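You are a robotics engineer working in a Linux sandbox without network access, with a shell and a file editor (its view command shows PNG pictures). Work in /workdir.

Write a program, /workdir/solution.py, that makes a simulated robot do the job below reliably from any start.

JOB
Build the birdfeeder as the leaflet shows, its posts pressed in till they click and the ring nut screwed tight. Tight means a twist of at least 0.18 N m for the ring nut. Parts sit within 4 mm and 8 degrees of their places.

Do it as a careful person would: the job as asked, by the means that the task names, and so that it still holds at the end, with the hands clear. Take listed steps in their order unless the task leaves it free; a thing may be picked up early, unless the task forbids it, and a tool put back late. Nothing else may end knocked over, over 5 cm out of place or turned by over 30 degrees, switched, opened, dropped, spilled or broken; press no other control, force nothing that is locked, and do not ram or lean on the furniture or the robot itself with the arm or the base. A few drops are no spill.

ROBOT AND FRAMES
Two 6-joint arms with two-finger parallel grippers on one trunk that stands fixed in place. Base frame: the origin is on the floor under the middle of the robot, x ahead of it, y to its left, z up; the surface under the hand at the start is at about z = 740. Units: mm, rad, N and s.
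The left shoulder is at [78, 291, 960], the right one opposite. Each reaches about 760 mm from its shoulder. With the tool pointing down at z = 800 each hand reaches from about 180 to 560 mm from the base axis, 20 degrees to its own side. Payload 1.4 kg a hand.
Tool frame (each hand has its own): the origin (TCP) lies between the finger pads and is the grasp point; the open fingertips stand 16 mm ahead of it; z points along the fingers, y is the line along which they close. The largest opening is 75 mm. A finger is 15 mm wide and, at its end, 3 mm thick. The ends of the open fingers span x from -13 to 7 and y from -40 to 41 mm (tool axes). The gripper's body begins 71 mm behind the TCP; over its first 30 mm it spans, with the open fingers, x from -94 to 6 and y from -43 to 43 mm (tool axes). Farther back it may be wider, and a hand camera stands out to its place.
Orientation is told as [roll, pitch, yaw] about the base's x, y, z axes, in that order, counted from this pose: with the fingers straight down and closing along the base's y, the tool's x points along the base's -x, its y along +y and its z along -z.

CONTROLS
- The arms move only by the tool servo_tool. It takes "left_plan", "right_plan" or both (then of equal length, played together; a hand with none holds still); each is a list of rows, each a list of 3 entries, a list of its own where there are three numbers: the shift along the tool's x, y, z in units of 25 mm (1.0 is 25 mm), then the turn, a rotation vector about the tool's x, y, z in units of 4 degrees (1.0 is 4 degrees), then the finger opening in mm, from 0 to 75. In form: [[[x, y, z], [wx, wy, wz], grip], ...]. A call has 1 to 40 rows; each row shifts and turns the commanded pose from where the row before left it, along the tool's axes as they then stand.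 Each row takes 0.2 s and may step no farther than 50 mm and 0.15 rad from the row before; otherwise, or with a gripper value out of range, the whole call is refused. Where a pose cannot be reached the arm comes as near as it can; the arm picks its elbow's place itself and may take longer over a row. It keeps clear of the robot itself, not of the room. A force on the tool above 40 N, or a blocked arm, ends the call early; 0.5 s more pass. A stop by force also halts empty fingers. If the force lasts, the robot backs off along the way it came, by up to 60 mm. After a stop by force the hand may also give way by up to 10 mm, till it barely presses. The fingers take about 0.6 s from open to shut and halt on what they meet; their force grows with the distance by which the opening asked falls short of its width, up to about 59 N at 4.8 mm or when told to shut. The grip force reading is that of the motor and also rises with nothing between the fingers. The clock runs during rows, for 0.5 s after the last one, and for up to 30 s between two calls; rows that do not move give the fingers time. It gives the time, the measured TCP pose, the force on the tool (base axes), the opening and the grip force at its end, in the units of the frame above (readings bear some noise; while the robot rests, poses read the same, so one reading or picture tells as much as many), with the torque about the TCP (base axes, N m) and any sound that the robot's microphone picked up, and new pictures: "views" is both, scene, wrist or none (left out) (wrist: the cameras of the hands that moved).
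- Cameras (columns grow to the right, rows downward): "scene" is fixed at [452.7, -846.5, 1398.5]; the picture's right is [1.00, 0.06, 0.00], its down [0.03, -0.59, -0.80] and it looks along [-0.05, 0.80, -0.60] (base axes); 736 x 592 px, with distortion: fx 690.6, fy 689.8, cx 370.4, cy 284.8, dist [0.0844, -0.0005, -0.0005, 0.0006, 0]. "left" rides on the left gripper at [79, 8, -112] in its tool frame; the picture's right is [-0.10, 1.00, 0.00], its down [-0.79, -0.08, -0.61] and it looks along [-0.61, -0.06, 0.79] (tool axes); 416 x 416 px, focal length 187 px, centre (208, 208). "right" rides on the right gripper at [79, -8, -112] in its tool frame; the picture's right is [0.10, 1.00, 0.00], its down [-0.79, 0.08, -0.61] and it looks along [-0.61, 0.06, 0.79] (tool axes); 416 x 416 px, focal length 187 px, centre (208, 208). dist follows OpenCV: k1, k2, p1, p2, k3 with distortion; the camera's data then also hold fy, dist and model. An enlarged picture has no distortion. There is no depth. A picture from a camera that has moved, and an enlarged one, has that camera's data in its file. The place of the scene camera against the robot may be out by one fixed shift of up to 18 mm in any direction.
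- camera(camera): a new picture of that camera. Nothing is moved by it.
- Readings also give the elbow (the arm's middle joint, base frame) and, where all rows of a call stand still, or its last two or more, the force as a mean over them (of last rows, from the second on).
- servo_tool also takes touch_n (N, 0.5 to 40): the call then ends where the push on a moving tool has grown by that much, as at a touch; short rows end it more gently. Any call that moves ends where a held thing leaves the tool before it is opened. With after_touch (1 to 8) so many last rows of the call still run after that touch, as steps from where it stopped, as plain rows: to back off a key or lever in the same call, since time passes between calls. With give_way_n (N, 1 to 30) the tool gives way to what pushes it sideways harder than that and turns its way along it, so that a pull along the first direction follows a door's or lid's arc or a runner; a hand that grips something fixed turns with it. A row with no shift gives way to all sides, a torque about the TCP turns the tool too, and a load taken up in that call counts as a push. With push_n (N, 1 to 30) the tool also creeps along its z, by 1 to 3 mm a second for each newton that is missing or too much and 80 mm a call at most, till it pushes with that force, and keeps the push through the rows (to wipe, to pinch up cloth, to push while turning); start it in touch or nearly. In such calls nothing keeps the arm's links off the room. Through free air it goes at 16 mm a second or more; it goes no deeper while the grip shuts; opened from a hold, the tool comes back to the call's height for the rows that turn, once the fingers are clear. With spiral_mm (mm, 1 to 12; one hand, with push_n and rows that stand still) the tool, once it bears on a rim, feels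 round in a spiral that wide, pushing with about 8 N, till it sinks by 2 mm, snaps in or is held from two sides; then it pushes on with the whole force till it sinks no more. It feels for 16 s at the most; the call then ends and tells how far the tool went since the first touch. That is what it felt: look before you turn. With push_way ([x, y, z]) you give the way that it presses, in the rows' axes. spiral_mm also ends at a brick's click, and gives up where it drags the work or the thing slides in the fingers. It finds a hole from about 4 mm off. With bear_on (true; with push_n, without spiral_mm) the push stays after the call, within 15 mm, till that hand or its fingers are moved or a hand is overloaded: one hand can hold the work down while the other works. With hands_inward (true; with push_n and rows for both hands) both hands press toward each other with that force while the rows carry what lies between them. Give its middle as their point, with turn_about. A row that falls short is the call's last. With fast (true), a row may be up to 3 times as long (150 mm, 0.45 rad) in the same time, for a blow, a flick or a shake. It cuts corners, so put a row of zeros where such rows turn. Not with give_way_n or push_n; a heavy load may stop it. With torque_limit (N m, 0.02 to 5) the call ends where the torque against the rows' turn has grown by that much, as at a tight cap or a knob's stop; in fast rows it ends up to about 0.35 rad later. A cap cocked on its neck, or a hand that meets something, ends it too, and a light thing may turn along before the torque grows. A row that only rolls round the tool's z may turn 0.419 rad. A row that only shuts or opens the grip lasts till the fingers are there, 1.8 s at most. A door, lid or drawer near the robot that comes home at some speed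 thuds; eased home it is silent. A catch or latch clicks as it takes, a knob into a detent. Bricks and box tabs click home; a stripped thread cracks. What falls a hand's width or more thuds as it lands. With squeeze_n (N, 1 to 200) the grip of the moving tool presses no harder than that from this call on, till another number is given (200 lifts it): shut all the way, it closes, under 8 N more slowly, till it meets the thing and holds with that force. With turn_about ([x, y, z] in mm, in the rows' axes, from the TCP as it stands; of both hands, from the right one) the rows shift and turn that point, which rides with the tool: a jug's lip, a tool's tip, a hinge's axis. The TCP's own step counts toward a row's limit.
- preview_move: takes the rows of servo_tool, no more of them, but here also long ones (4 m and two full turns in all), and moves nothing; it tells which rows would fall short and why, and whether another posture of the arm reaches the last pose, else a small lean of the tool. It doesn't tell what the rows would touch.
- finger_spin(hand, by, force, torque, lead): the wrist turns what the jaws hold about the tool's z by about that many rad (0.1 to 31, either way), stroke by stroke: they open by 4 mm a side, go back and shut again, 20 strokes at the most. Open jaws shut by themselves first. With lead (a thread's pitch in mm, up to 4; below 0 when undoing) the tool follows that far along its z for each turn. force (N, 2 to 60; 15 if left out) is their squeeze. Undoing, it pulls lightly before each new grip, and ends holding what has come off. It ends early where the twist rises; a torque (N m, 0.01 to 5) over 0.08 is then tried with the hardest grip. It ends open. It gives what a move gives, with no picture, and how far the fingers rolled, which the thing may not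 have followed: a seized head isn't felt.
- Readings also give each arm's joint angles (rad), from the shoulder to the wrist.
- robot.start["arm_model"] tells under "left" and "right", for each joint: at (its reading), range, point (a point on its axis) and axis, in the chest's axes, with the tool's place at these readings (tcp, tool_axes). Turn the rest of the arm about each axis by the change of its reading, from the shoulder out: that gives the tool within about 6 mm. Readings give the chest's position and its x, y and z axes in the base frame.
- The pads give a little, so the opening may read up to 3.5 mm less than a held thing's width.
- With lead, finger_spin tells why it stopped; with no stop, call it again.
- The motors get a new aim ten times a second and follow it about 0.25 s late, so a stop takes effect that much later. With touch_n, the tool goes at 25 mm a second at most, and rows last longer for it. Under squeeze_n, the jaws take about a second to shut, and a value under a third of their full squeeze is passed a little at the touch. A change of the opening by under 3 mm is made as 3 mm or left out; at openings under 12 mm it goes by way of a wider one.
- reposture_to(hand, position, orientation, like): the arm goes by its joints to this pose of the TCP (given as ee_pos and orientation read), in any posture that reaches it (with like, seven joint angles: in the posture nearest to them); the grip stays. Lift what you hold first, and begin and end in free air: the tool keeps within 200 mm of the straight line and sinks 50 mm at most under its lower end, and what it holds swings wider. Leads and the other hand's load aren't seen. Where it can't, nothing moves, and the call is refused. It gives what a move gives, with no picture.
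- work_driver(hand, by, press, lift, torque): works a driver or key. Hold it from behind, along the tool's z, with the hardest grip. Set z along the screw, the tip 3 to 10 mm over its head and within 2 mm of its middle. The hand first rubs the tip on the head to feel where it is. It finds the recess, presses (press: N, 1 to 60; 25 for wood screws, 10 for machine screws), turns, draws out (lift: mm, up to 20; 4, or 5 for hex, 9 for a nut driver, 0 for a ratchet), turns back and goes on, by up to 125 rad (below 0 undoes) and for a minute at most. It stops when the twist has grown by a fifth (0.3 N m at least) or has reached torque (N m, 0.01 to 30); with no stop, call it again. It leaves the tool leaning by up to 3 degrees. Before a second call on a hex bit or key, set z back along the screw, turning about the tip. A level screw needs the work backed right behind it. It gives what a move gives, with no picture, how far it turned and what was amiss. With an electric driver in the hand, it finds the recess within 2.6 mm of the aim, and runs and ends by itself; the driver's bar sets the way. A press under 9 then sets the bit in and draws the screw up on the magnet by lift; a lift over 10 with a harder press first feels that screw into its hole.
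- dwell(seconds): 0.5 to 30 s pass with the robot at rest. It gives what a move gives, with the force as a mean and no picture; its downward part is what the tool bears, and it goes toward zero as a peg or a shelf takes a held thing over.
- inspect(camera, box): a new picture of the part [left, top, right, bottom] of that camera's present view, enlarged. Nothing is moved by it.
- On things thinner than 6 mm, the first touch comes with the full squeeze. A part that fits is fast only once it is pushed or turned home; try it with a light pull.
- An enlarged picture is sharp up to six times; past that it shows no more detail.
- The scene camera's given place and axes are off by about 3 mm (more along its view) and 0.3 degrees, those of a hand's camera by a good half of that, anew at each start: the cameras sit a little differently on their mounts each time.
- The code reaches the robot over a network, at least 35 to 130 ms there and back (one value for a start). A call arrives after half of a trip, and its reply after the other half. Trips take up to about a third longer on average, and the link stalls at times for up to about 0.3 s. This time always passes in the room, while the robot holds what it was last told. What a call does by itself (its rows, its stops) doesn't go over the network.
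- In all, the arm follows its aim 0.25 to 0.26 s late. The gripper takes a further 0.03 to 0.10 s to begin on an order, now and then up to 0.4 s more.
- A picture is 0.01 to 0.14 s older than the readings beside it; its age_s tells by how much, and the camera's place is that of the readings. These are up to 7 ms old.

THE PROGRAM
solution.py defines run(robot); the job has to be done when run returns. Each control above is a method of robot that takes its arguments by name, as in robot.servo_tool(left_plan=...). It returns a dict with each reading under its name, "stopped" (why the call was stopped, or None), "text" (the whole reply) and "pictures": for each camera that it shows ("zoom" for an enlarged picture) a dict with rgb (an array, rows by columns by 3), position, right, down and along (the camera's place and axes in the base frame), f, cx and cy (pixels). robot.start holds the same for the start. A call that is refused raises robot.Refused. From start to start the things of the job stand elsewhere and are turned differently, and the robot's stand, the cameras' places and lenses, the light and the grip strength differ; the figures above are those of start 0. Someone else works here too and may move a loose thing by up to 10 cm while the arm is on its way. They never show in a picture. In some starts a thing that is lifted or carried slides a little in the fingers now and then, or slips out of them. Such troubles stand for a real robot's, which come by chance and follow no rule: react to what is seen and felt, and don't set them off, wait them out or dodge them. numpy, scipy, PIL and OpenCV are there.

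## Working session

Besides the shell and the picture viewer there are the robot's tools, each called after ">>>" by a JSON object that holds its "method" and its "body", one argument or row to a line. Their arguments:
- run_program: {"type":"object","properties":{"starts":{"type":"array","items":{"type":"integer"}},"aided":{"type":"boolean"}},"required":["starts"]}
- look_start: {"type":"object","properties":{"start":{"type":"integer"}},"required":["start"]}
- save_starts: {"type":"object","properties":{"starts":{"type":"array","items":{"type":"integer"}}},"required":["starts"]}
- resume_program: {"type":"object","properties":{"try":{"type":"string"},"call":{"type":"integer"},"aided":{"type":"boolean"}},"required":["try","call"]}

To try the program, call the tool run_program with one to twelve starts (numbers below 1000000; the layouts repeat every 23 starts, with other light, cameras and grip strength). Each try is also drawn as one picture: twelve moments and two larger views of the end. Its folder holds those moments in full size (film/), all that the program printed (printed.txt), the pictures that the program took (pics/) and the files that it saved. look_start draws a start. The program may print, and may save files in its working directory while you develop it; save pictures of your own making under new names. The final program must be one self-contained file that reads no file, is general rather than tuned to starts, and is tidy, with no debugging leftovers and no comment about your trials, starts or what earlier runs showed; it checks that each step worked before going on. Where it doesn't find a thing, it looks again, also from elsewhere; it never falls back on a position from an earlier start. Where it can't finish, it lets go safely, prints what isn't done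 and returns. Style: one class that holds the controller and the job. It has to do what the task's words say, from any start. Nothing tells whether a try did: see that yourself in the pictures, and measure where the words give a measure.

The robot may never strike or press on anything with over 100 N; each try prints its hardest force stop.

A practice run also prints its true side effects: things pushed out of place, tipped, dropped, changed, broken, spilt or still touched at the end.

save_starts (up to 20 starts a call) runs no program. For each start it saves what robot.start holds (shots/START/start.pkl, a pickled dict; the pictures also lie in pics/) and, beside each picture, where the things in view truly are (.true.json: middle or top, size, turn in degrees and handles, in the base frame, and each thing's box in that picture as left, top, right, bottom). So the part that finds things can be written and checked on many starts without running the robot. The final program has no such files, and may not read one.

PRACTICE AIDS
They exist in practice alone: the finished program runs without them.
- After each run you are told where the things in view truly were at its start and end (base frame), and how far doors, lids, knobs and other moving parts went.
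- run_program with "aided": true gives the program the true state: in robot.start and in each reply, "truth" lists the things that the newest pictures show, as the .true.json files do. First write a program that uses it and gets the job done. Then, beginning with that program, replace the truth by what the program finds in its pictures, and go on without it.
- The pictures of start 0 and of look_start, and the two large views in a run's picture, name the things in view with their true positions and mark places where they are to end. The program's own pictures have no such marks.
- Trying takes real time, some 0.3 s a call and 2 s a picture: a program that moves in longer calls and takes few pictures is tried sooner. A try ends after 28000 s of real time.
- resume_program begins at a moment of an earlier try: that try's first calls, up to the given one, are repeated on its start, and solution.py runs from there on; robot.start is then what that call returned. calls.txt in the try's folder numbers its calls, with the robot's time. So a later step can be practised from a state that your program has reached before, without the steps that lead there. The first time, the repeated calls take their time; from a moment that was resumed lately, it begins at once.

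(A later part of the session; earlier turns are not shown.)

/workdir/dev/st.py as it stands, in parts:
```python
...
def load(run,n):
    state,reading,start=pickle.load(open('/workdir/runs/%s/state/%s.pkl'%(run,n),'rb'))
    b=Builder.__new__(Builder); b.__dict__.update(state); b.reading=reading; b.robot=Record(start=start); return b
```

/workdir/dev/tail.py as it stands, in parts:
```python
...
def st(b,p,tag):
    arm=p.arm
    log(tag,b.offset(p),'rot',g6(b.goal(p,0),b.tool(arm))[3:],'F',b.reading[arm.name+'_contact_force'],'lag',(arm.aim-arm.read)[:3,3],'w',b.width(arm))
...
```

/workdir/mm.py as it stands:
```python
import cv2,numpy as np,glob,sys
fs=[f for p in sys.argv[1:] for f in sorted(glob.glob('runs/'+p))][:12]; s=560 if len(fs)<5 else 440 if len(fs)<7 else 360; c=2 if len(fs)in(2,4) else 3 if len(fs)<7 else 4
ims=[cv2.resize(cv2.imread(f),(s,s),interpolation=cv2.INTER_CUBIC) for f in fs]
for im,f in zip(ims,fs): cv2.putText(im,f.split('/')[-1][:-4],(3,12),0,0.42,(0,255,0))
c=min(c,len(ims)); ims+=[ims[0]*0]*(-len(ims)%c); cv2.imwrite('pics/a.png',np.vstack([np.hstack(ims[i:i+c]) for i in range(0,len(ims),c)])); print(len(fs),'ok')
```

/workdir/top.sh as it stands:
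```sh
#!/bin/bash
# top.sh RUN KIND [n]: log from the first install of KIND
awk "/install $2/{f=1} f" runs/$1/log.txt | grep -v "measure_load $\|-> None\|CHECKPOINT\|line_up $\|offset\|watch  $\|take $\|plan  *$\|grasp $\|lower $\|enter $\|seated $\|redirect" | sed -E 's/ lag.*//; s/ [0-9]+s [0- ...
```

```bash
cd /workdir && ./top.sh 049_start4 nut 150 170 2>&1 | head -170
```

```text
[871] install nut
[871] search ['base', 'rack', 'nut'] 
[871] plan nut
[871] no plan
[871] plan nut
[871] no plan
[871] plan left v19.3 [208.1 358.4] 22/-24/0 -> [-170.8 -61.7] 112/-24/0 rel 0.0 grip [-0.8 12.1 4.7]
[871] no plan
[874] fit measure nut q0.7 87 [-0.9 0.6 -0.9 -0.9 0.6 0.2]
[877] fit measure nut q0.7 89 [-0.4 -0.3 -1.1 -1.0 0.5 0.0]
[881] held 16.9 [0.0 0. 0.0 0. 0. 0.]
[883] set_down 
[885] glide<reach [-1.4 -2.2 11.9] rot [0.1 0.5 -0.4] F [0.2, -0.9, 1.6]
[886] step<set_down [-0. -0.9 6.2] rot [0.1 -0.0 -0.1] F [-1.7, -1.2, 1.4]
[887] step<set_down [0.3 0.0 -0.6] rot [-0.0 0.2 0.1] F [-2.2, -1.0, 2.1]
[887] let_go 
[890] install nut
[890] search ['base', 'rack', 'nut'] 
[890] plan nut
[890] plan left v7.5 [367.5 305.8] -67/45/0 -> [0. 0.] -138/-56/0 rel 0.0 grip [-0.7 10.6 10.5]
[892] fit measure nut q0.7 71 [-0.1 1.5 0.0 -0.1 2.2 1.7]
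[895] fit measure nut q0.6 64 [-0.3 0.3 -1.0 1.0 0.3 -0.0]
[899] held 16.8 [0.0 -0. -0.3 -0. -0. 0.]
[903] fit fit_feeder capped q0.9 126 [3.5 -3.2 -2.3 -0.0 -0.4 -0.3]
[905] fit fit_feeder capped q0.7 143 [-0.3 1.2 0.5 -0.2 0.0 0.9]
[905] eye [123.5 -227.5 16.4] 88/73/0
[906] fit fit_feeder capped q0.8 93 [0.0 -0.0 0.2 0.0 0.0 0.0]
[907] fit fit_feeder capped q0.8 98 [-0.1 0.0 -0.0 0.0 0.0 0.]
[907] seen None [-4.5 -2.3 24.7] rot [1.4 1.0 -0.5] F [0.5, 0.6, 0.6]
[908] step<line_up [-1.5 0.8 14.5] rot [0.3 -0.1 0.4] F [2.1, -2.1, 0.0]
[909] fit fit_feeder capped q1.0 70 [-0.1 0.5 -2.0 -0.0 0.0 0.0]
[910] fit fit_feeder capped q0.8 100 [-0.8 -0.1 -0.4 0.0 0.0 0.]
[910] seen None [-0.0 -0.4 13.3] rot [-0.7 -0.3 0.4] F [2.1, -2.1, 0.0]
[911] step<enter [-1.1 2.3 8.5] rot [-0.1 -0.4 0.0] F [0.1, -1.9, 0.8]
[912] fit fit_feeder capped q1.0 62 [-0.2 0.5 -0.2 0.0 0.0 0.0]
[913] fit fit_feeder capped q0.8 98 [-0.5 0.0 -0.5 0.0 0.0 0.]
[913] seen None [0.3 0.0 7.9] rot [-0.7 -0.2 0.2] F [0.1, -1.9, 0.8]
[914] glide<enter [-1.0 2.7 0.8] rot [-0.3 -0.5 0.2] F [0.5, -1.7, 2.3]
[915] glide<reach [-0.5 1.8 0.6] rot [0.1 -0.9 -0.4] F [-0.1, 4.0, 0.2]
[915] let_go base
[919] fit seated nut q0.6 60 [1.0 0.0 0.9 -0.5 -0.6 -0.1]
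[919] -> True
[919] screw nut
[920] screw RAISED there is no free way for the left hand
[922] TROUBLE there is no free way for the left hand []
[923] find_base left
[923] strayed base
[923] search ['base'] 
[924] scan left ['base']
[926] identify base no s0.4/0.5 q0.2 33 [374.9 139.2 739.2 1.3 0.3 71.4]
[927] scan left ['base']
[929] identify base no s0.5/0.5 q0.1 37 [376. 142.7 740.2 -2.6 -0.6 -48.9]
[930] scan left ['base']
[932] identify base OK s0.6/0.6 q0.7 208 [452.9 144.1 738.7 -0.1 0.3 97.1]
[932] -> True
[932] screw nut
[934] fit fit_feeder capped q0.8 135 [0.4 -1.8 0.5 0.2 -0.3 -0.4]
[935] nut_height left nut
[936] fit fit_feeder capped q0.8 97 [0.0 -0.1 0.0 -0.0 0.0 -0.]
[936] h 5.8
[966] nut_height left nut
[967] fit fit_feeder capped q0.8 97 [-0.1 -0.5 0.1 -0.0 0. -0.0]
[967] h 5.8
[972] nut_height left nut
[973] fit fit_feeder capped q0.8 95 [0.8 -0.8 0.2 -0. 0.0 -0.]
[973] h 5.4
[978] nut_height left nut
[979] fit fit_feeder capped q0.8 94 [2.2 -0.6 -0.1 -0.0 0.0 -0.]
[979] h 5.2
[981] reply {'stopped': 'stopped in row 1 (left hand): the held thing left the tool; the commanded pose is now the measured one'} []
[984] nut_height left nut
[985] fit fit_feeder capped q0.8 91 [2.9 -1.6 0.0 -0.0 0.0 -0.]
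[985] h 4.7
[990] nut_height left nut
[991] fit fit_feeder capped q0.8 92 [5.5 -3.8 0.0 0.0 0. 0.]
[991] h 4.2
[996] nut_height left nut
[997] fit fit_feeder capped q0.8 98 [5.1 -3.2 -0.1 -0.0 0. -0.]
[997] h 3.7
[1002] nut_height left nut
[1003] fit fit_feeder capped q0.8 95 [7.8 -5.2 -0.1 -0.0 0.0 -0.]
[1003] h 1.8
[1008] nut_height left nut
[1009] fit fit_feeder capped q0.4 52 [6.6 -8.3 0.3 0.1 0.0 0.]
[1009] h 1.2
[1014] nut_height left nut
[1015] fit fit_feeder capped q0.6 65 [9.0 -6.7 -0.2 0.0 0.0 0.]
[1015] h 0.8
[1020] nut_height left nut
[1021] fit fit_feeder capped q0.7 76 [9.5 -3.8 -0.0 -0.0 -0.0 -0.]
[1021] h 1.7
[1026] nut_height left nut
[1027] fit fit_feeder capped q0.7 78 [8.7 -2.5 -0.0 -0.1 0.0 -0.]
[1027] h -0.3
[1059] nut_height left nut
[1060] fit fit_feeder capped q0.7 72 [10.8 -3.5 0.0 -0.1 0.1 -0.]
[1060] h 0.6
[1065] nut_height left nut
[1066] fit fit_feeder capped q0.6 62 [11.4 -2.1 -0.1 0.2 0.0 -0.0]
[1066] h 0.2
[1071] nut_height left nut
[1072] fit fit_feeder capped q0.6 62 [10.7 -2.9 -0.2 0.1 -0.0 -0.0]
[1072] h -0.2
[1074] reply {'stopped': 'stopped in row 1 (left hand): the held thing left the tool; the commanded pose is now the measured one'} []
[1085] reply {'stopped': 'stopped in row 1 (left hand): the held thing left the tool; the commanded pose is now the measured one'} []
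[1104] nut_height left nut
[1105] fit fit_feeder capped q0.3 29 [5.4 -5.1 1.3 0.0 0.1 -0.]
[1105] nut_height RAISED the roof cannot be made out
[1105] screw RAISED the roof cannot be made out
[1107] TROUBLE the roof cannot be made out []
[1108] find_base left
[1108] strayed base
[1108] search ['base'] 
[1109] scan left ['base']
[1111] identify base no s0.5/0.6 q0.8 94 [558.6 102.9 741.5 1.5 2.5 -5.4]
[1112] scan left ['base']
[1114] identify base OK s0.5/0.6 q0.9 109 [568.9 99.6 739.6 0.2 -0.1 83.1]
[1114] -> True
[1114] strayed nut
[1114] search ['nut'] 
[1115] scan left ['nut']
[1117] scan left ['nut']
[1120] scan right ['nut']
[1123] scan left ['nut']
[1125] scan left ['nut']
[1128] scan right ['nut']
[1131] scan left ['nut']
[1133] scan left ['nut']
[1135] scan left ['nut']
[1137] scan left ['nut']
[1140] scan right ['nut']
[1142] scan right ['nut']
[1144] scan right ['nut']
[1147] scan left ['nut']
[1149] scan left ['nut']
[1151] scan left ['nut']
[1154] scan right ['nut']
[1156] identify nut no s0.3/0.2 q0.2 12 [412.5 -533.6 748.3 68.6 -67.9 -69.5]
[1157] scan right ['nut']
[1159] scan right ['nut']
[1161] scan right ['nut']
[1163] scan right ['nut']
[1165] scan right ['nut']
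[1168] scan left ['nut']
[1170] scan left ['nut']
[1173] scan right ['nut']
[1176] scan left ['nut']
[1178] scan left ['nut']
[1181] scan right ['nut']
[1183] scan right ['nut']
```

```bash
cd /workdir && ls runs/049_start4/v | sed -n 1,2000p | awk '$0>="0930" && $0<="1110"' | tr '\n' ' '; echo; sed -n '/^ *93[2-9]\b/p;/^ *96[4-9]\b/p;/^ *97[0-3]\b/p;/^ *100[3-9]\b/p' runs/049_start4/calls.txt | cut -c1-200 | head -40; cat dev/st.py; cat dev/tail.py | head -150
```

```text
0932_id_base_0.jpg 0932_id_base_0.pkl 0934_fit_feeder_capped_0.jpg 0934_fit_feeder_capped_0.pkl 0936_fit_feeder_capped_0.jpg 0936_fit_feeder_capped_0.pkl 0967_fit_feeder_capped_0.jpg 0967_fit_feeder_capped_0.pkl 0973_fit_feeder_capped_0.jpg 0973_fit_feeder_capped_0.pkl 0979_fit_feeder_capped_0.jpg 0979_fit_feeder_capped_0.pkl 0985_fit_feeder_capped_0.jpg 0985_fit_feeder_capped_0.pkl 0991_fit_feeder_capped_0.jpg 0991_fit_feeder_capped_0.pkl 0997_fit_feeder_capped_0.jpg 0997_fit_feeder_capped_0.pkl 1003_fit_feeder_capped_0.jpg 1003_fit_feeder_capped_0.pkl 1009_fit_feeder_capped_0.jpg 1009_fit_feeder_capped_0.pkl 1015_fit_feeder_capped_0.jpg 1015_fit_feeder_capped_0.pkl 1021_fit_feeder_capped_0.jpg 1021_fit_feeder_capped_0.pkl 1027_fit_feeder_capped_0.jpg 1027_fit_feeder_capped_0.pkl 1060_fit_feeder_capped_0.jpg 1060_fit_feeder_capped_0.pkl 1066_fit_feeder_capped_0.jpg 1066_fit_feeder_capped_0.pkl 1072_fit_feeder_capped_0.jpg 1072_fit_feeder_capped_0.pkl 1105_fit_feeder_capped_0.jpg 1105_fit_feeder_capped_0.pkl 
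932 1255.0 s inspect
933 1264.5 s servo_tool
934 1264.6 s inspect
935 1265.9 s servo_tool
936 1266.0 s inspect
937 1267.2 s servo_tool
938 1268.0 s servo_tool
939 1269.0 s servo_tool
964 1290.0 s servo_tool
965 1290.8 s servo_tool
966 1297.1 s servo_tool
967 1297.2 s inspect
968 1298.4 s servo_tool
969 1300.8 s servo_tool
970 1306.6 s servo_tool
971 1307.6 s servo_tool
972 1313.9 s servo_tool
973 1314.0 s inspect
1003 1411.2 s inspect
1004 1412.6 s servo_tool
1005 1416.2 s servo_tool
1006 1423.6 s servo_tool
1007 1425.1 s servo_tool
1008 1431.5 s servo_tool
1009 1431.6 s inspect
exec(open('/workdir/dev/off.py').read())
exec(compile(''.join(open(f).read() for f in sorted(glob.glob('/workdir/src/[e-z]_*.py'))),'class','exec'))
def load(run,n):
    state,reading,start=pickle.load(open('/workdir/runs/%s/state/%s.pkl'%(run,n),'rb'))
    b=Builder.__new__(Builder); b.__dict__.update(state); b.reading=reading; b.robot=Record(start=start); return b

# ================= dev =================
import pickle, time, os, traceback, sys
np.set_printoptions(precision=2,suppress=True,linewidth=170)
T0=time.time()
DEV=Record(b=None,proxy=None,views=[],moves=[])
def log(*a):
    with open('log.txt','a') as f: print('[%d %.0fs %.0fw]'%(DEV.proxy.n,DEV.b.reading['t'],time.time()-T0) if DEV.b else '',*a,file=f)
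def draw(v,items,scale=1,obstacles=()):
    im=cv2.resize(v.rgb[...,::-1],None,fx=scale,fy=scale,interpolation=cv2.INTER_CUBIC)
    for sh,T in items:
        P,uv,n=samples(v,sh,T,obstacles)
        if not len(P): continue
        d,w=nearest_edges(v,uv,n,2)
        for p,dd,ww in zip((uv+0.5)*scale-0.5,d,w):
            cv2.circle(im,tuple(np.round(p*16).astype(int).tolist()),14,(255,255,0) if abs(dd)<1.2 and ww>0.2 else (255,0,255),-1,cv2.LINE_AA,4)
    return im
def ty(T):
    z=T[:3,2]; y=T[:3,1]; yaw=np.arctan2(-y[0],y[1]); return '%d/%d/%d'%(np.degrees(yaw),np.degrees(np.arctan2(z[0]*cos(yaw)+z[1]*sin(yaw),-z[2])),np.degrees(np.arcsin(y[2])))
def g6(a,b): 
    g=gap(a,b); return np.r_[g[:3],np.degrees(g[3:])]
def p6(T): return np.r_[T[:3,3],np.degrees(turn_of(T))].round(1)
class Proxy:
    def __init__(s,robot,n=0): s._r=robot; s.n=n; s.start=robot.start; s.Refused=robot.Refused; s.truth=robot.start.get('truth')
    def __getattr__(s,name):
        f=getattr(s._r,name)
        def call(**k):
            s.n+=1; r=f(**k)
            if r.get('truth'): s.truth=r['truth']
            if name not in('inspect','camera'):
                extra=[l for l in r['text'].split('\n') if l.split(':')[0].strip() not in r and l.strip()]
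                snd={k2:v for k2,v in r.items() if (not k2.startswith(('left','right','chest','t','pictures')) or 'reach' in k2 or 'slip' in k2 or 'slid' in k2) and v}
                snd={k2:v for k2,v in snd.items() if not k2.startswith(('stopped in','hardest','stops so'))}
                if snd or extra: log('   reply',str(snd)[:260],extra)
                DEV.moves.append(dict(n=s.n,name=name,k=k,aims=[a.aim for a in DEV.b.arms],r={a:b for a,b in r.items() if a not in('pictures','text','truth')}))
            return r
        return call
_fit=fit; _locate=locate
def locate(views,shape,start,spread,obstacles=(),*a,**k):
    r=_locate(views,shape,start,spread,obstacles,*a,**k); kind=([n for n,s in SHAPES.items() if np.allclose(s.low,shape.low)]+['barrel' if shape is BARREL else 'capped' if shape is CAPPED_CROWN else 'crown'])[0]; who=sys._getframe(1).f_code.co_name
    if who not in('<genexpr>','<listcomp>'):
        log('  fit',who,kind,'q%.2f'%r.quality,r.count,g6(start,r.pose)); [keep(v,kind,shape,r,obstacles,who,i) for i,v in enumerate(views)]
    return r
def keep(v,kind,shape,r,obstacles,who,i=0):
    os.makedirs('v',exist_ok=True); name='v/%04d_%s_%s_%d'%(DEV.proxy.n,who,kind,i)
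    while os.path.exists(name+'.jpg'): name+='b'
    cv2.imwrite(name+'.jpg',draw(v,[(shape,r.pose)],1,obstacles))
    pickle.dump(dict(png=cv2.imencode('.png',v.rgb)[1],f=v.f,centre=v.centre,camera=v.camera,balls=v.balls,pose=r.pose,quality=r.quality,count=r.count,kind=kind,things=[(t.kind,t.pose) for t in DEV.b.things if t.grip is None],obstacles=[([n for n,s in SHAPES.items() if s is o][0],w) for o,w in obstacles if any(s is o for s in SHAPES.values())]),open(name+'.pkl','wb'))
def checkpoint(tag=''):
    b=DEV.b; os.makedirs('state',exist_ok=True); log('CHECKPOINT',tag)
    pickle.dump(({k:v for k,v in b.__dict__.items() if k not in('robot','reading')},{k:v for k,v in b.reading.items() if k!='pictures'},DEV.proxy.start),open('state/%d.pkl'%DEV.proxy.n,'wb'))
    pickle.dump(DEV.moves,open('moves.pkl','wb'))
    print(DEV.proxy.n,b.reading['t'],*b.reading['left_ee_pos'],*b.reading['right_ee_pos'],file=open('state/index.txt','a'))
def begin(robot):
    DEV.proxy=Proxy(robot)
    if robot.start['t']>0.01:
        def far(l):
            v=[float(x) for x in l.split()[1:]]; return abs(v[0]-robot.start['t'])+norm(np.r_[robot.start['left_ee_pos'],robot.start['right_ee_pos']]-v[1:])
        import glob
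        _,folder,n=min(((far(l),f.split('/')[3],l.split()[0]) for f in sorted(glob.glob('/workdir/runs/*/state/index.txt'))[::-1] for l in open(f)),key=lambda x:x[0])
        state,reading,start=pickle.load(open('/workdir/runs/%s/state/%s.pkl'%(folder,n),'rb'))
        b=Builder.__new__(Builder); b.__dict__.update(state); b.robot=DEV.proxy; b.reading={**reading,**{k:v for k,v in robot.start.items() if k in reading}}; DEV.proxy.start=start; DEV.proxy.n=int(n); DEV.b=b
        log('resumed',folder,n,reading['t'],[g6(pose(reading[a.name+'_ee_pos']),pose(b.reading[a.name+'_ee_pos']))[:3] for a in b.arms])
        return b,True
    DEV.b=Builder(DEV.proxy); return DEV.b,False
def wrap(name,after=None):
    f=getattr(Builder,name)
    def g(self,*a,**k):
        log(name,*[getattr(x,'name',None) or getattr(x,'kind',None) or (x if isinstance(x,(str,int,float)) or (isinstance(x,list) and len(x) and isinstance(x[0],str)) else p6(x) if getattr(x,'shape',0)==(4,4) else '') for x in a])
        try: r=f(self,*a,**k)
        except RuntimeError as e: log(name,'RAISED',e); raise
        if after: after(self,r,*a)
        return r
    setattr(Builder,name,g)
_identify=Builder.identify
def identify(self,arm,kind,rough):
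    got=[]; global fit; f=fit
    def spy(*a,**k): r=_fit(*a,**k); got.append((r,a[0][0])); return r
    fit=spy
    try: r=_identify(self,arm,kind,rough)
    finally: fit=f
    if got:
        x,v=max(got,key=lambda g:g[0].count*g[0].quality**2+1000*hasattr(g[0],'score')); keep(v,kind,FULL_RACK if kind=='rack' else SHAPES[kind],x,self.standing(),'id')
        log('  identify',kind,'OK' if r else 'no','s%.2f/%.2f q%.2f'%(rough[0].score,getattr(x,'score',-1),x.quality),x.count,p6(x.pose))
    else: log('  identify',kind,'nothing',p6(rough[0].pose))
    return r
Builder.identify=identify
for name in ('scan','search','calibrate','refind'): wrap(name)
NO_REFIND=True

def after_plan(b,r,*a):
    if r.value==-np.inf: return log('  no plan')
    log('  plan',r.arm.name,'v%.1f'%r.value,r.thing.pose[:2,3],ty(r.thing.pose@r.pick),'->',r.place[:2,3],ty(b.base.pose@r.place@r.grip),'rel',r.release,'grip',r.grip[:3,3])
wrap('plan',after_plan)
wrap('grasp',lambda b,r,p:log('  held',b.width(p.arm),g6(inv(p.grip),inv(p.thing.grip))))
wrap('line_up',lambda b,r,p:log('  offset',b.offset(p)))

def st(b,p,tag):
    arm=p.arm
    log(tag,b.offset(p),'rot',g6(b.goal(p,0),b.tool(arm))[3:],'F',b.reading[arm.name+'_contact_force'],'lag',(arm.aim-arm.read)[:3,3],'w',b.width(arm))
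def spy(name):
    f=getattr(Builder,name)
    def g(self,arm,*a,**k):
        r=f(self,arm,*a,**k); p=getattr(self,'p',None)
        if p and p.arm is arm and arm.load is p.thing and norm(self.offset(p)[:2])<30: st(self,p,'    '+name+'<'+sys._getframe(1).f_code.co_name)
        return r
    setattr(Builder,name,g)
for name in ('creep','glide','step'): spy(name)
for name in ('enter','lower','press','let_go','set_down'): wrap(name,lambda b,r,*p:log('  ->',r))
wrap('watch',lambda b,r,p,g:log('  NO EYE',len(g)) if p.eye is None else log('  eye',(b.base.pose@p.eye)[:3,3]-(b.base.pose@p.place)[:3,3],ty(b.tool(b.other(p.arm)))))
wrap('measure_load',lambda b,r,p:st(b,p,'  seen %s'%r))
```

```bash
cd /workdir && python3 mm.py '049_start4/v/0936*jpg' '049_start4/v/0973*jpg' '049_start4/v/0991*jpg' '049_start4/v/1003*jpg' '049_start4/v/1021*jpg' '049_start4/v/1066*jpg' && cat > /tmp/s4.py <<'E'
exec(open('/workdir/dev/st.py').read())
import sys
run=sys.argv[1]; a,bn=int(sys.argv[2]),int(sys.argv[3]); name=sys.argv[4]
mv=pickle.load(open('/workdir/runs/%s/moves.pkl'%run,'rb'))
for m in mv:
    if a<=m['n']<=bn:
        r=m['r']; k=m['k']
        print(m['n'],len(k.get(name+'_plan',[])),{x:y for x,y in k.items() if 'plan' not in x},np.round(r[name+'_ee_pos'],1),np.round(r[name+'_joint angles'],2),'F',r[name+'_contact_force'],'T',r[name+'_torque'][2],'w',r[name+'_width'])
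E
python3 /tmp/s4.py 049_start4 935 1008 left | cut -c1-190
```

```text
6 ok
935 3 {} [449.9 139.6 993.5] [0.7  0.42 0.   1.47 1.08 2.68 1.36] F [0.4, -0.5, 1.5] T 0.01 w 49.8
937 1 {} [450.6 138.8 990.9] [0.7  0.43 0.   1.48 1.08 2.68 1.36] F [0.2, -0.2, 1.3] T -0.03 w 49.8
938 1 {} [452.3 137.3 990.1] [0.7  0.35 0.   1.6  0.87 2.68 1.21] F [2.2, -3.2, 1.2] T 0.03 w 49.8
939 1 {} [450.8 137.8 990.5] [0.7  0.27 0.   1.74 0.66 2.64 1.01] F [0.1, -0.4, -1.7] T 0.06 w 49.8
940 1 {} [450.4 137.2 990. ] [0.69 0.2  0.   1.84 0.48 2.58 0.86] F [1.2, -2.1, 1.3] T 0.06 w 49.8
941 1 {} [450.6 138.5 989. ] [0.68 0.14 0.   1.94 0.33 2.52 0.72] F [2.5, -4.0, 0.7] T 0.06 w 49.8
942 1 {} [450.5 138.2 988.2] [0.66 0.09 0.   2.01 0.22 2.44 0.6 ] F [2.1, -3.7, 0.3] T 0.07 w 49.8
943 1 {} [451.1 138.6 988.7] [0.64 0.05 0.   2.07 0.12 2.36 0.5 ] F [-1.7, 0.8, -0.7] T 0.08 w 49.8
944 1 {} [450.1 138.8 988.2] [0.62 0.   0.   2.13 0.04 2.27 0.42] F [0.3, -0.3, -0.6] T 0.03 w 49.8
945 1 {} [450.8 138.5 987.8] [ 0.58 -0.03  0.    2.18 -0.02  2.17  0.34] F [3.0, -2.4, 0.6] T 0.04 w 49.8
946 1 {} [450.7 139.5 987.5] [ 0.56 -0.05  0.    2.2  -0.05  2.07  0.27] F [2.1, -2.5, 0.5] T 0.07 w 49.8
947 1 {} [451.2 140.8 987.4] [ 0.52 -0.08  0.    2.25 -0.1   1.96  0.2 ] F [3.1, -3.3, 1.1] T 0.07 w 49.8
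948 1 {} [450.8 140.7 985.9] [ 0.48 -0.09  0.    2.26 -0.12  1.85  0.15] F [0.7, -1.5, -0.2] T 0.04 w 49.8
949 1 {} [451.7 140.3 987.8] [ 0.44 -0.1   0.    2.27 -0.13  1.74  0.09] F [-0.5, -0.5, -2.3] T 0.04 w 49.8
950 1 {} [450.6 141.3 986.5] [ 0.4  -0.12  0.    2.29 -0.15  1.62  0.03] F [4.0, -1.9, 0.7] T 0.02 w 49.8
951 1 {} [452.2 141.2 987.4] [ 0.36 -0.11  0.    2.28 -0.15  1.51 -0.02] F [-3.6, 0.4, -1.1] T 0.07 w 49.8
952 1 {} [452.5 141.9 987.7] [ 0.32 -0.1   0.    2.27 -0.13  1.4  -0.08] F [-3.0, 0.1, -0.2] T 0.03 w 49.8
953 1 {} [452.1 141.7 985.9] [ 0.28 -0.09  0.    2.26 -0.11  1.28 -0.14] F [-3.3, 0.3, -0.6] T 0.06 w 49.8
954 1 {} [453.3 142.2 987.4] [ 0.25 -0.07  0.    2.24 -0.1   1.17 -0.19] F [-3.8, -0.8, -1.3] T 0.05 w 49.8
955 1 {} [451.8 142.7 985.5] [ 0.21 -0.05  0.    2.22 -0.08  1.06 -0.26] F [-0.8, -1.8, -0.6] T 0.07 w 49.8
956 1 {} [453.3 142.1 986.7] [ 0.18 -0.01  0.    2.16 -0.    0.96 -0.33] F [-3.4, 0.5, -0.2] T 0.09 w 49.8
957 1 {} [453.7 143.2 986.3] [ 0.15  0.02  0.    2.12  0.06  0.86 -0.41] F [-4.7, 0.9, -2.6] T 0.03 w 49.8
958 1 {} [453.  142.1 987.3] [ 0.14  0.05  0.    2.07  0.13  0.78 -0.5 ] F [-2.6, -0.6, -1.7] T 0.06 w 49.8
959 1 {} [453.  143.5 985.8] [ 0.11  0.1   0.    2.    0.22  0.68 -0.61] F [-4.0, -0.8, -0.5] T 0.04 w 49.8
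960 1 {} [453.8 142.8 987.7] [ 0.1   0.16  0.    1.91  0.37  0.63 -0.73] F [-4.2, -2.0, -0.6] T 0.05 w 49.8
961 1 {} [453.6 143.2 987. ] [ 0.08  0.22  0.    1.82  0.51  0.55 -0.87] F [-5.2, -0.5, -1.2] T 0.04 w 49.8
962 1 {} [453.4 142.8 987.7] [ 0.08  0.29  0.    1.7   0.7   0.51 -1.04] F [-5.5, -1.5, -0.3] T 0.04 w 49.8
963 1 {} [453.3 143.4 987.2] [ 0.07  0.37  0.    1.59  0.9   0.47 -1.22] F [-4.7, -1.9, -1.8] T 0.0 w 49.8
964 1 {} [452.5 144.  987.9] [ 0.06  0.48  0.    1.41  1.17  0.45 -1.44] F [-4.9, -1.6, -2.1] T 0.0 w 49.8
965 1 {'squeeze_n': 200} [452.6 144.  987.9] [ 0.06  0.48  0.    1.41  1.17  0.45 -1.44] F [-4.1, -1.8, -1.0] T 0.04 w 49.8
966 28 {} [450.3 138.4 990.1] [0.71 0.42 0.   1.5  1.04 2.69 1.36] F [-3.2, 3.9, -1.8] T -0.02 w 49.8
968 2 {} [451.1 136.9 992.4] [0.71 0.35 0.   1.61 0.86 2.68 1.19] F [2.5, -4.4, 0.8] T 0.01 w 49.8
969 1 {'squeeze_n': 15} [450.3 136.7 992. ] [0.71 0.35 0.   1.61 0.86 2.69 1.18] F [1.5, -2.2, 2.3] T 0.01 w 28.9
970 26 {'torque_limit': 0.25} [455.5 145.2 988.3] [ 0.06  0.47  0.    1.42  1.14  0.46 -1.43] F [-3.0, 0.2, 0.9] T 0.06 w 28.8
971 1 {'squeeze_n': 200} [453.2 144.  987.4] [ 0.07  0.47  0.    1.42  1.15  0.46 -1.43] F [-2.4, -1.5, 0.1] T 0.01 w 49.8
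972 28 {} [450.8 137.9 991. ] [0.71 0.44 0.   1.47 1.08 2.69 1.37] F [-2.2, 4.2, -1.1] T 0.0 w 49.8
974 2 {} [451.7 135.5 991.7] [0.71 0.35 0.   1.6  0.86 2.68 1.19] F [-0.6, -1.0, 0.1] T 0.03 w 49.8
975 1 {'squeeze_n': 15} [451.8 135.9 991.8] [0.71 0.35 0.   1.6  0.87 2.68 1.19] F [-1.9, 3.7, -0.2] T 0.03 w 6.6
976 26 {'torque_limit': 0.25} [457.2 145.2 988. ] [ 0.06  0.48  0.    1.41  1.14  0.46 -1.42] F [-2.6, 1.8, 1.2] T 0.05 w 6.6
977 1 {'squeeze_n': 200} [454.7 143.  985.5] [ 0.07  0.48  0.    1.42  1.15  0.46 -1.42] F [3.6, 0.3, 0.3] T 0.03 w 50.3
978 28 {} [452.4 136.2 990.4] [0.71 0.44 0.   1.46 1.08 2.69 1.37] F [-2.5, 5.1, -1.0] T -0.03 w 50.3
980 2 {} [455.  134.6 991.5] [0.71 0.37 0.   1.58 0.87 2.68 1.19] F [3.4, -4.3, 0.5] T 0.0 w 50.3
981 1 {'squeeze_n': 15} [454.  135.2 992.5] [0.71 0.36 0.   1.59 0.86 2.69 1.18] F [-1.3, 0.0, -0.5] T -0.01 w 6.6
982 26 {'torque_limit': 0.25} [460.3 143.5 988.5] [ 0.07  0.48  0.    1.41  1.12  0.47 -1.4 ] F [-4.0, 2.7, 1.6] T 0.07 w 6.6
983 1 {'squeeze_n': 200} [457.1 141.2 987.8] [ 0.07  0.48  0.    1.41  1.13  0.47 -1.4 ] F [1.9, 0.0, 1.3] T -0.05 w 50.3
984 28 {} [454.2 135.2 992.6] [0.71 0.44 0.   1.45 1.08 2.69 1.37] F [-2.5, 5.6, -1.4] T -0.02 w 50.3
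986 2 {} [457.4 133.5 993.5] [0.71 0.38 0.   1.57 0.87 2.69 1.19] F [2.7, -4.4, 0.2] T 0.02 w 50.3
987 1 {'squeeze_n': 15} [456.3 133.8 992.9] [0.71 0.38 0.   1.57 0.88 2.69 1.19] F [0.8, -1.0, -0.1] T -0.02 w 6.4
988 26 {'torque_limit': 0.25} [465.8 140.9 989.2] [ 0.08  0.48  0.    1.4   1.1   0.48 -1.38] F [-2.4, 3.1, 1.8] T 0.06 w 6.4
989 1 {'squeeze_n': 200} [460.  139.2 988.3] [ 0.08  0.49  0.    1.39  1.13  0.47 -1.39] F [-3.3, -0.6, -0.1] T 0.0 w 50.0
990 28 {} [457.3 133.3 991. ] [0.71 0.46 0.   1.44 1.08 2.7  1.37] F [-1.9, 4.5, -1.5] T -0.03 w 50.0
992 2 {} [462.8 127.7 991.8] [0.71 0.41 0.   1.52 0.89 2.69 1.2 ] F [3.4, -4.2, 0.6] T 0.02 w 50.0
993 1 {'squeeze_n': 15} [461.8 128.3 991.1] [0.71 0.4  0.   1.54 0.88 2.69 1.19] F [-2.5, 3.3, -0.1] T -0.01 w 6.2
994 26 {'torque_limit': 0.25} [470.8 137.4 987.6] [ 0.08  0.5   0.    1.38  1.08  0.48 -1.36] F [-2.9, 0.5, 0.3] T 0.07 w 6.2
995 1 {'squeeze_n': 200} [466.7 135.7 986.4] [ 0.09  0.5   0.    1.38  1.1   0.47 -1.36] F [1.5, 0.8, 1.1] T 0.03 w 49.6
996 28 {} [462.4 128.8 990.3] [0.71 0.5  0.   1.39 1.11 2.7  1.38] F [-2.6, 4.4, -2.3] T -0.02 w 49.6
998 2 {} [466.8 124.4 991.1] [0.71 0.43 0.   1.5  0.89 2.69 1.19] F [2.1, -2.2, -0.2] T -0.01 w 49.6
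999 1 {'squeeze_n': 15} [465.8 125.  992. ] [0.71 0.43 0.   1.49 0.91 2.69 1.19] F [1.4, -2.9, 1.6] T -0.01 w 6.2
1000 26 {'torque_limit': 0.25} [478.8 134.3 987.6] [ 0.09  0.52  0.    1.35  1.07  0.48 -1.35] F [-2.3, 2.1, 0.9] T 0.1 w 6.2
1001 1 {'squeeze_n': 200} [471.2 132.4 986.7] [ 0.09  0.52  0.    1.35  1.11  0.47 -1.36] F [-3.9, -0.4, -1.1] T 0.02 w 50.2
1002 28 {} [467.3 125.1 990.2] [0.71 0.52 0.   1.36 1.1  2.7  1.37] F [-1.9, 4.6, -1.4] T -0.04 w 50.2
1004 2 {} [474.5 118.8 988.8] [0.71 0.47 0.   1.46 0.89 2.69 1.18] F [0.9, -1.8, 0.2] T 0.0 w 50.2
1005 1 {'squeeze_n': 15} [473.3 118.5 989.2] [0.71 0.47 0.   1.45 0.9  2.68 1.18] F [1.3, -3.9, 1.9] T -0.05 w 6.5
1006 26 {'torque_limit': 0.25} [486.5 129.  985.2] [ 0.1   0.55  0.    1.32  1.05  0.48 -1.32] F [-1.3, -0.2, 0.1] T 0.12 w 6.6
1007 1 {'squeeze_n': 200} [479.6 126.4 985.1] [ 0.1   0.55  0.    1.31  1.09  0.47 -1.33] F [0.9, 0.6, 2.1] T 0.01 w 49.6
1008 28 {} [475.2 119.9 989.4] [0.7  0.55 0.   1.3  1.11 2.7  1.36] F [-2.5, 4.9, -1.1] T 0.01 w 49.6
```

View /workdir/pics/a.png

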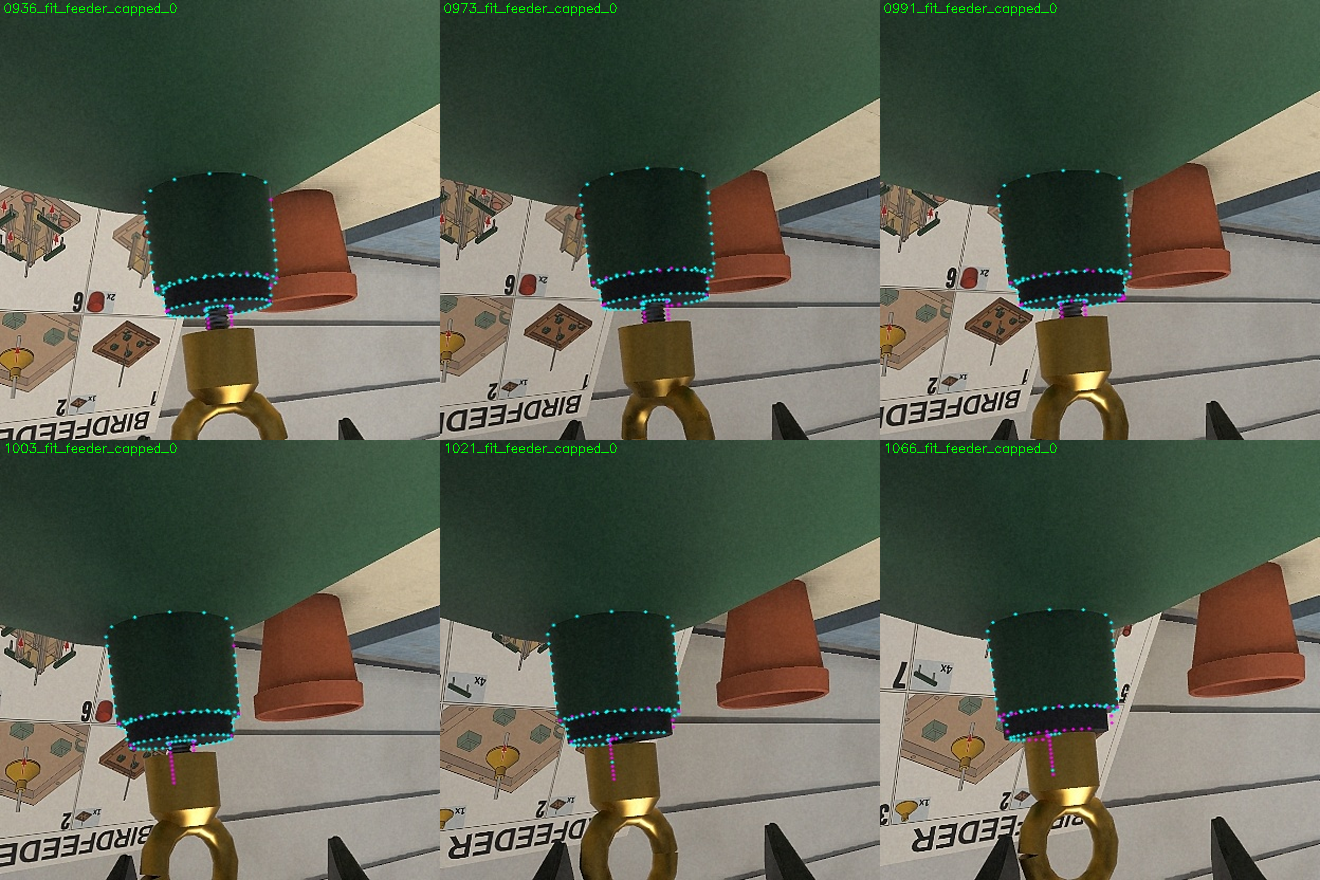

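```bash
cd /workdir && for s in 0 2 8 9 10; do echo "== $s"; awk '/screw nut/{f=1} f' runs/049_start$s/log.txt | grep -E "fit_feeder|  h |RAISED|END" | sed -E 's/^\[([0-9]+) [^]]*\]/\1/; s/fit fit_feeder capped//; s/ +/ /g' | awk '/ h /{printf "%s | ", $3; next} {printf "%s ", $0}' | sed -E 's/(\[ ?-?[0-9.]+ -?[0-9.]+) [^]]*\]/\1]/g' | cut -c1-1100; echo; done
```

```text
== 0
1133 q0.84 134 [ 1.49 -1.18] 1135 q0.86 115 [-0.6 0.32] 6.06 | 1166 q0.84 98 [-0.34 -0.9] 4.99 | 1172 q0.83 96 [ 0.78 -1.02] 5.70 | 1178 q0.80 93 [ 0.8 -0.26] 3.70 | 1184 q0.85 93 [ 2.29 -0.87] 4.66 | 1190 q0.87 99 [ 1.11 -1.25] 3.04 | 1196 q0.85 94 [ 2.8 -1.13] 3.66 | 1202 q0.85 94 [ 3.1 -1.03] 3.17 | 1208 q0.90 98 [ 1.45 -0.95] 2.68 | 1214 q0.87 91 [ 1.37 -0.38] 2.13 | 1220 q0.89 92 [ 0.8 -0.93] 1.54 | 1226 q0.84 81 [ 0.47 -1.21] -0.45 | 1259 q0.87 73 [ 1.67 -0.46] 0.51 | 1265 q0.86 73 [-0.12 -0.75] -0.44 | 1285 q0.79 67 [ 1.1 0.91] -0.37 | 1287 END ['a nut could not be seen in its place'] 

== 2
1134 q0.72 121 [ 1.32 -2.59] 1136 q0.64 93 [ 1.46 2.49] 5.63 | 1169 q0.64 97 [ 0.17 1.62] 5.81 | 1175 q0.60 89 [ 0.05 -0.55] 5.33 | 1181 q0.64 92 [ 0.13 -0.79] 4.67 | 1187 q0.62 89 [-0.42 -0.64] 4.29 | 1193 q0.65 92 [ 0.5 0.28] 3.68 | 1199 q0.60 84 [ 0. -0.46] 3.28 | 1205 q0.59 81 [-0.44 -0.24] 2.74 | 1211 q0.60 78 [ 0.91 1.01] 2.18 | 1217 q0.65 84 [-1.2 -1.13] 1.76 | 1223 q0.60 73 [ 0.02 0.33] 1.15 | 1229 q0.62 76 [-0.52 -0.42] 0.71 | 1235 q0.59 72 [-0.11 -0.] 0.28 | 1241 q0.56 61 [-0.66 -0.32] -0.04 | 1250 q0.62 69 [ 1.35 1.44] -0.00 | 1252 END [] 

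== 8
988 q0.80 140 [-1.22 -3.59] 990 q0.81 93 [-1.21 -0.16] 6.02 | 1022 q0.79 94 [-0.88 0.43] 5.95 | 1028 q0.80 94 [ 1.06 -0.66] 5.78 | 1034 q0.76 87 [ 1.58 -0.3] 4.43 | 1040 q0.82 94 [ 0.18 -0.33] 4.77 | 1046 q0.83 93 [ 0.54 -0.36] 4.28 | 1052 q0.81 92 [ 0.49 -0.42] 3.82 | 1058 q0.83 94 [-0.41 0.68] 2.36 | 1064 q0.89 93 [-0.85 0.78] 2.05 | 1070 q0.90 93 [-0.56 0.7] 2.10 | 1076 q0.84 87 [-0.32 0.95] 1.63 | 1082 q0.85 82 [-0.96 1.11] 1.11 | 1088 q0.90 86 [-0.78 0.99] 0.59 | 1094 q0.83 70 [-1.7 2.] -0.00 | 1125 q0.79 77 [-4.23 3.93] -0.35 | 1128 END [] 

== 9
1086 screw RAISED there is no free way for the right hand 1102 q0.87 145 [ 1.23 1.29] 1104 q0.81 101 [-0.35 -1.95] 5.96 | 1135 q0.78 98 [ 0.07 -0.43] 5.86 | 1141 q0.82 103 [ 0.72 0.59] 5.52 | 1147 q0.83 104 [ 0.2 0.11] 5.05 | 1153 q0.82 103 [ 0.05 0.42] 4.56 | 1159 q0.80 99 [ 0.16 -0.32] 4.06 | 1165 q0.84 103 [-0.02 -0.35] 3.56 | 1171 q0.87 105 [ 0.25 -0.24] 3.05 | 1177 q0.81 97 [ 0.24 0.15] 1.19 | 1183 q0.85 94 [-0.66 -0.34] 1.22 | 1189 q0.87 97 [-0.42 -1.09] 0.99 | 1195 q0.87 89 [-0.87 0.] 1.01 | 1201 q0.90 100 [ 0.34 -0.58] 0.51 | 1207 q0.89 84 [-0.44 -0.64] -0.33 | 1227 q0.90 85 [-0.44 0.23] -0.29 | 1229 END [] 

== 10
992 q0.82 133 [-0.93 2.37] 994 q0.83 95 [ 0.15 0.1] 5.82 | 1026 q0.83 99 [ 1.79 -1.69] 5.89 | 1032 q0.82 96 [ 0.17 -0.06] 5.52 | 1038 q0.87 99 [-0.14 -0.07] 5.02 | 1044 q0.79 90 [ 0.33 0.33] 4.48 | 1050 q0.85 97 [-0.27 -0.36] 3.96 | 1056 q0.90 100 [ 0.41 -0.13] 3.50 | 1062 q0.89 98 [-0.13 0.36] 2.94 | 1068 q0.85 93 [ 0.4 0.2] 1.19 | 1074 q0.91 84 [ 0.54 0.33] 1.02 | 1080 q0.88 80 [-0. -0.5] 1.37 | 1086 q0.81 80 [ 0.41 1.12] 0.91 | 1092 q0.85 80 [ 0.89 1.08] 0.44 | 1098 q0.84 71 [0.65 0.83] -0.10 | 1111 q0.90 76 [-1.32 2.38] -0.16 | 1113 END ['a nut could not be seen in its place'] 
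```

```bash
cd /workdir && cat src/a_geom.py | sed -n 60,191p
```

```text
    """The step that nudges one frame, about its origin, onto the other."""
    return np.r_[end[:3, 3] - start[:3, 3], turn_of(end @ inv(start))]


def padded(points, margin):
    """The corners of a cube round each of the points."""
    return (points[:, None] + margin * np.array(list(product((-1, 1), repeat=3)))).reshape(-1, 3)


def yaw_of(frame):
    return np.arctan2(frame[1, 0], frame[0, 0])


def unit(vectors):
    return vectors / np.maximum(norm(vectors, axis=-1, keepdims=True), 1e-9)


def pointing(yaw, tilt):
    """The tool with its fingers swung up from straight down by tilt, toward the heading yaw."""
    return about(2, yaw) @ about(1, pi - tilt)


def read_pose(reply, hand):
    turn = Rotation.from_euler('xyz', reply[hand + '_orientation'])
    return pose(reply[hand + '_ee_pos'], turn.as_rotvec()) @ about(1, pi)


def camera_pose(picture):
    axes = Rotation.from_matrix(np.array([picture[key] for key in ('right', 'down', 'along')]).T)
    return pose(picture['position'], axes.as_rotvec())


# ---------------------------------------------------------------- arms

LOW = np.array([-2.583, -1.536, 0.4, -1.536, 0.035, -2.059])
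HIGH = np.array([3.019, 2.059, 3.054, 1.536, 3.107, 2.059])
WRIST = np.array([-44, 0, -166.3])
UPPER_ARM, FOREARM, FOREARM_ANGLE = 264, np.hypot(245, 60), np.arctan2(60, 245)
LEVERS = np.array([650, 650, 480, 280, 210, 150])
SOFTNESS = np.array([3.5, 2.7, 2.7, 50, 45, 45]) * 1e-6


def arm_model(side, values=np.zeros(14)):
    """An arm's errors: how far its root is shifted and leans, its joints' offsets, and their sag."""
    root = shift(60, 300 * side, 960) @ pose(values[:3], (*radians(values[3:5]), 0))
    return Record(side=side, root=root, offsets=radians(values[5:11]), sag=radians(values[11:14]))


def bending(model, joints):
    """How far the joints truly stand from their readings."""
    upper, fore, hand = np.moveaxis(np.cumsum(joints[..., 1:4], -1), -1, 0)
    at_wrist = 1.7 * sin(hand) - 0.4 * cos(hand)
    at_elbow = at_wrist + 4.4 * sin(fore) - 1.1 * cos(fore)
    out = np.zeros_like(joints) + model.offsets
    out[..., 1:4] += model.sag * np.stack([at_elbow + 7.9 * sin(upper), at_elbow, at_wrist], -1)
    return out


def links(model, joints):
    """Frames of the upper arm, forearm, wrist and tool for these joint readings."""
    side, q = model.side, np.moveaxis(joints + bending(model, joints), -1, 0)
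    upper = model.root @ about(2, -side * q[0]) @ shift(20) @ about(1, q[1])
    fore = upper @ shift(z=UPPER_ARM) @ about(1, q[2] - pi / 2)
    wrist = fore @ shift(245, 0, 60) @ about(1, q[3] - pi / 2)
    tool = (wrist @ shift(z=-74) @ about(0, side * (q[4] - pi / 2)) @ about(2, side * q[5])
            @ about(1, pi) @ shift(*-WRIST))
    return upper, fore, wrist, tool


def joints_for(model, tool):
    """Joint readings for tool poses; the elbow comes out straight where they are too far off."""
    side, tool = model.side, inv(model.root) @ tool
    x, y, z = np.moveaxis((tool @ shift(*WRIST))[..., :3, 3], -1, 0)
    heading = np.arctan2(y, x)
    m = about(2, -heading) @ tool @ about(1, pi)
    pitch = np.arctan2(m[..., 0, 2], m[..., 2, 2])
    out, up = np.hypot(x, y) - 20 + 74 * sin(pitch), z + 74 * cos(pitch)
    bend = np.arccos(np.clip((out ** 2 + up ** 2 - UPPER_ARM ** 2 - FOREARM ** 2)
                             / (2 * UPPER_ARM * FOREARM), -1, 1))
    shoulder = np.arctan2(out, up) - np.arctan2(FOREARM * sin(bend), UPPER_ARM + FOREARM * cos(bend))
    elbow = bend + FOREARM_ANGLE
    true = np.stack([-side * heading, shoulder, elbow, pitch + pi - shoulder - elbow,
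                     pi / 2 - side * np.arcsin(np.clip(m[..., 1, 2], -1, 1)),
                     side * np.arctan2(m[..., 1, 0], m[..., 1, 1])], -1)
    return true - bending(model, true - bending(model, true))


def winding(model, joints, point, force):
    """How far past these readings the soft joints must be aimed to exert the force at a point."""
    local = carry(inv(links(model, joints)[3]), [point])
    levers = (carry(links(model, joints + 1e-4 * np.eye(6))[3], local)[:, 0] - point) / 1e-4
    return SOFTNESS * (levers @ force)


def leeway(joints):
    return np.minimum(joints - LOW, HIGH - joints).min(-1)


def balls_along(start, end, radius, pitch):
    """Rows of x, y, z and radius."""
    count = int(np.ceil(norm(np.subtract(end, start)) / pitch)) + 1
    return np.c_[np.linspace(start, end, count), np.full(count, radius)]


FINGER = np.vstack([
    balls_along((back + r, r, z), (7 - r, r, z), r, max(5, 1.5 * r))
    for z, back, r in ((14.5, -7, 1.5), (10, -11, 2), (4, -16, 2.7), (-3, -22, 3.4), (-11, -29, 4.3),
                       (-20, -37, 6), (-31, -48, 8.5), (-44, -66, 11), (-55, -94, 12))])
PALM = np.vstack([balls_along((-85, y, -74), (-5, y, -74), 14, 16) for y in (-34, -17, 0, 17, 34)]
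                 + [balls_along((-44, 0, -105), (-44, 0, -165), 33, 20),
                    balls_along((-80, 0, -100), (-80, 0, -100), 20, 20),
                    balls_along((-10, 0, -122), (70, 0, -122), 11, 10)])
ARM = (balls_along((0, 0, 170), (0, 0, 264), 55, 50),
       np.vstack([balls_along((0, 0, 0), (60, 0, 60), 58, 45), balls_along((100, 0, 60), (245, 0, 60), 46, 36)]),
       np.vstack([balls_along((45, 0, -74), (75, 0, -74), 48, 30), balls_along((0, 0, 0), (30, 0, -35), 44, 30)]))


def hand_balls(side, opening):
    finger = FINGER + (0, opening / 2, 0, 0)
    return np.vstack([finger, finger * (1, -1, 1, 1), PALM, [(86, 8 * side, -121, 21)]])


def placed_balls(frames, balls):
    radii = np.broadcast_to(balls[:, 3:], frames.shape[:-2] + (len(balls), 1))
    return np.concatenate([carry(frames, balls[:, :3]), radii], -1)


def arm_balls(model, joints, tool_balls):
    return np.concatenate([placed_balls(frames, balls) for frames, balls
                           in zip(links(model, joints), ARM + (tool_balls,))], -2)
```

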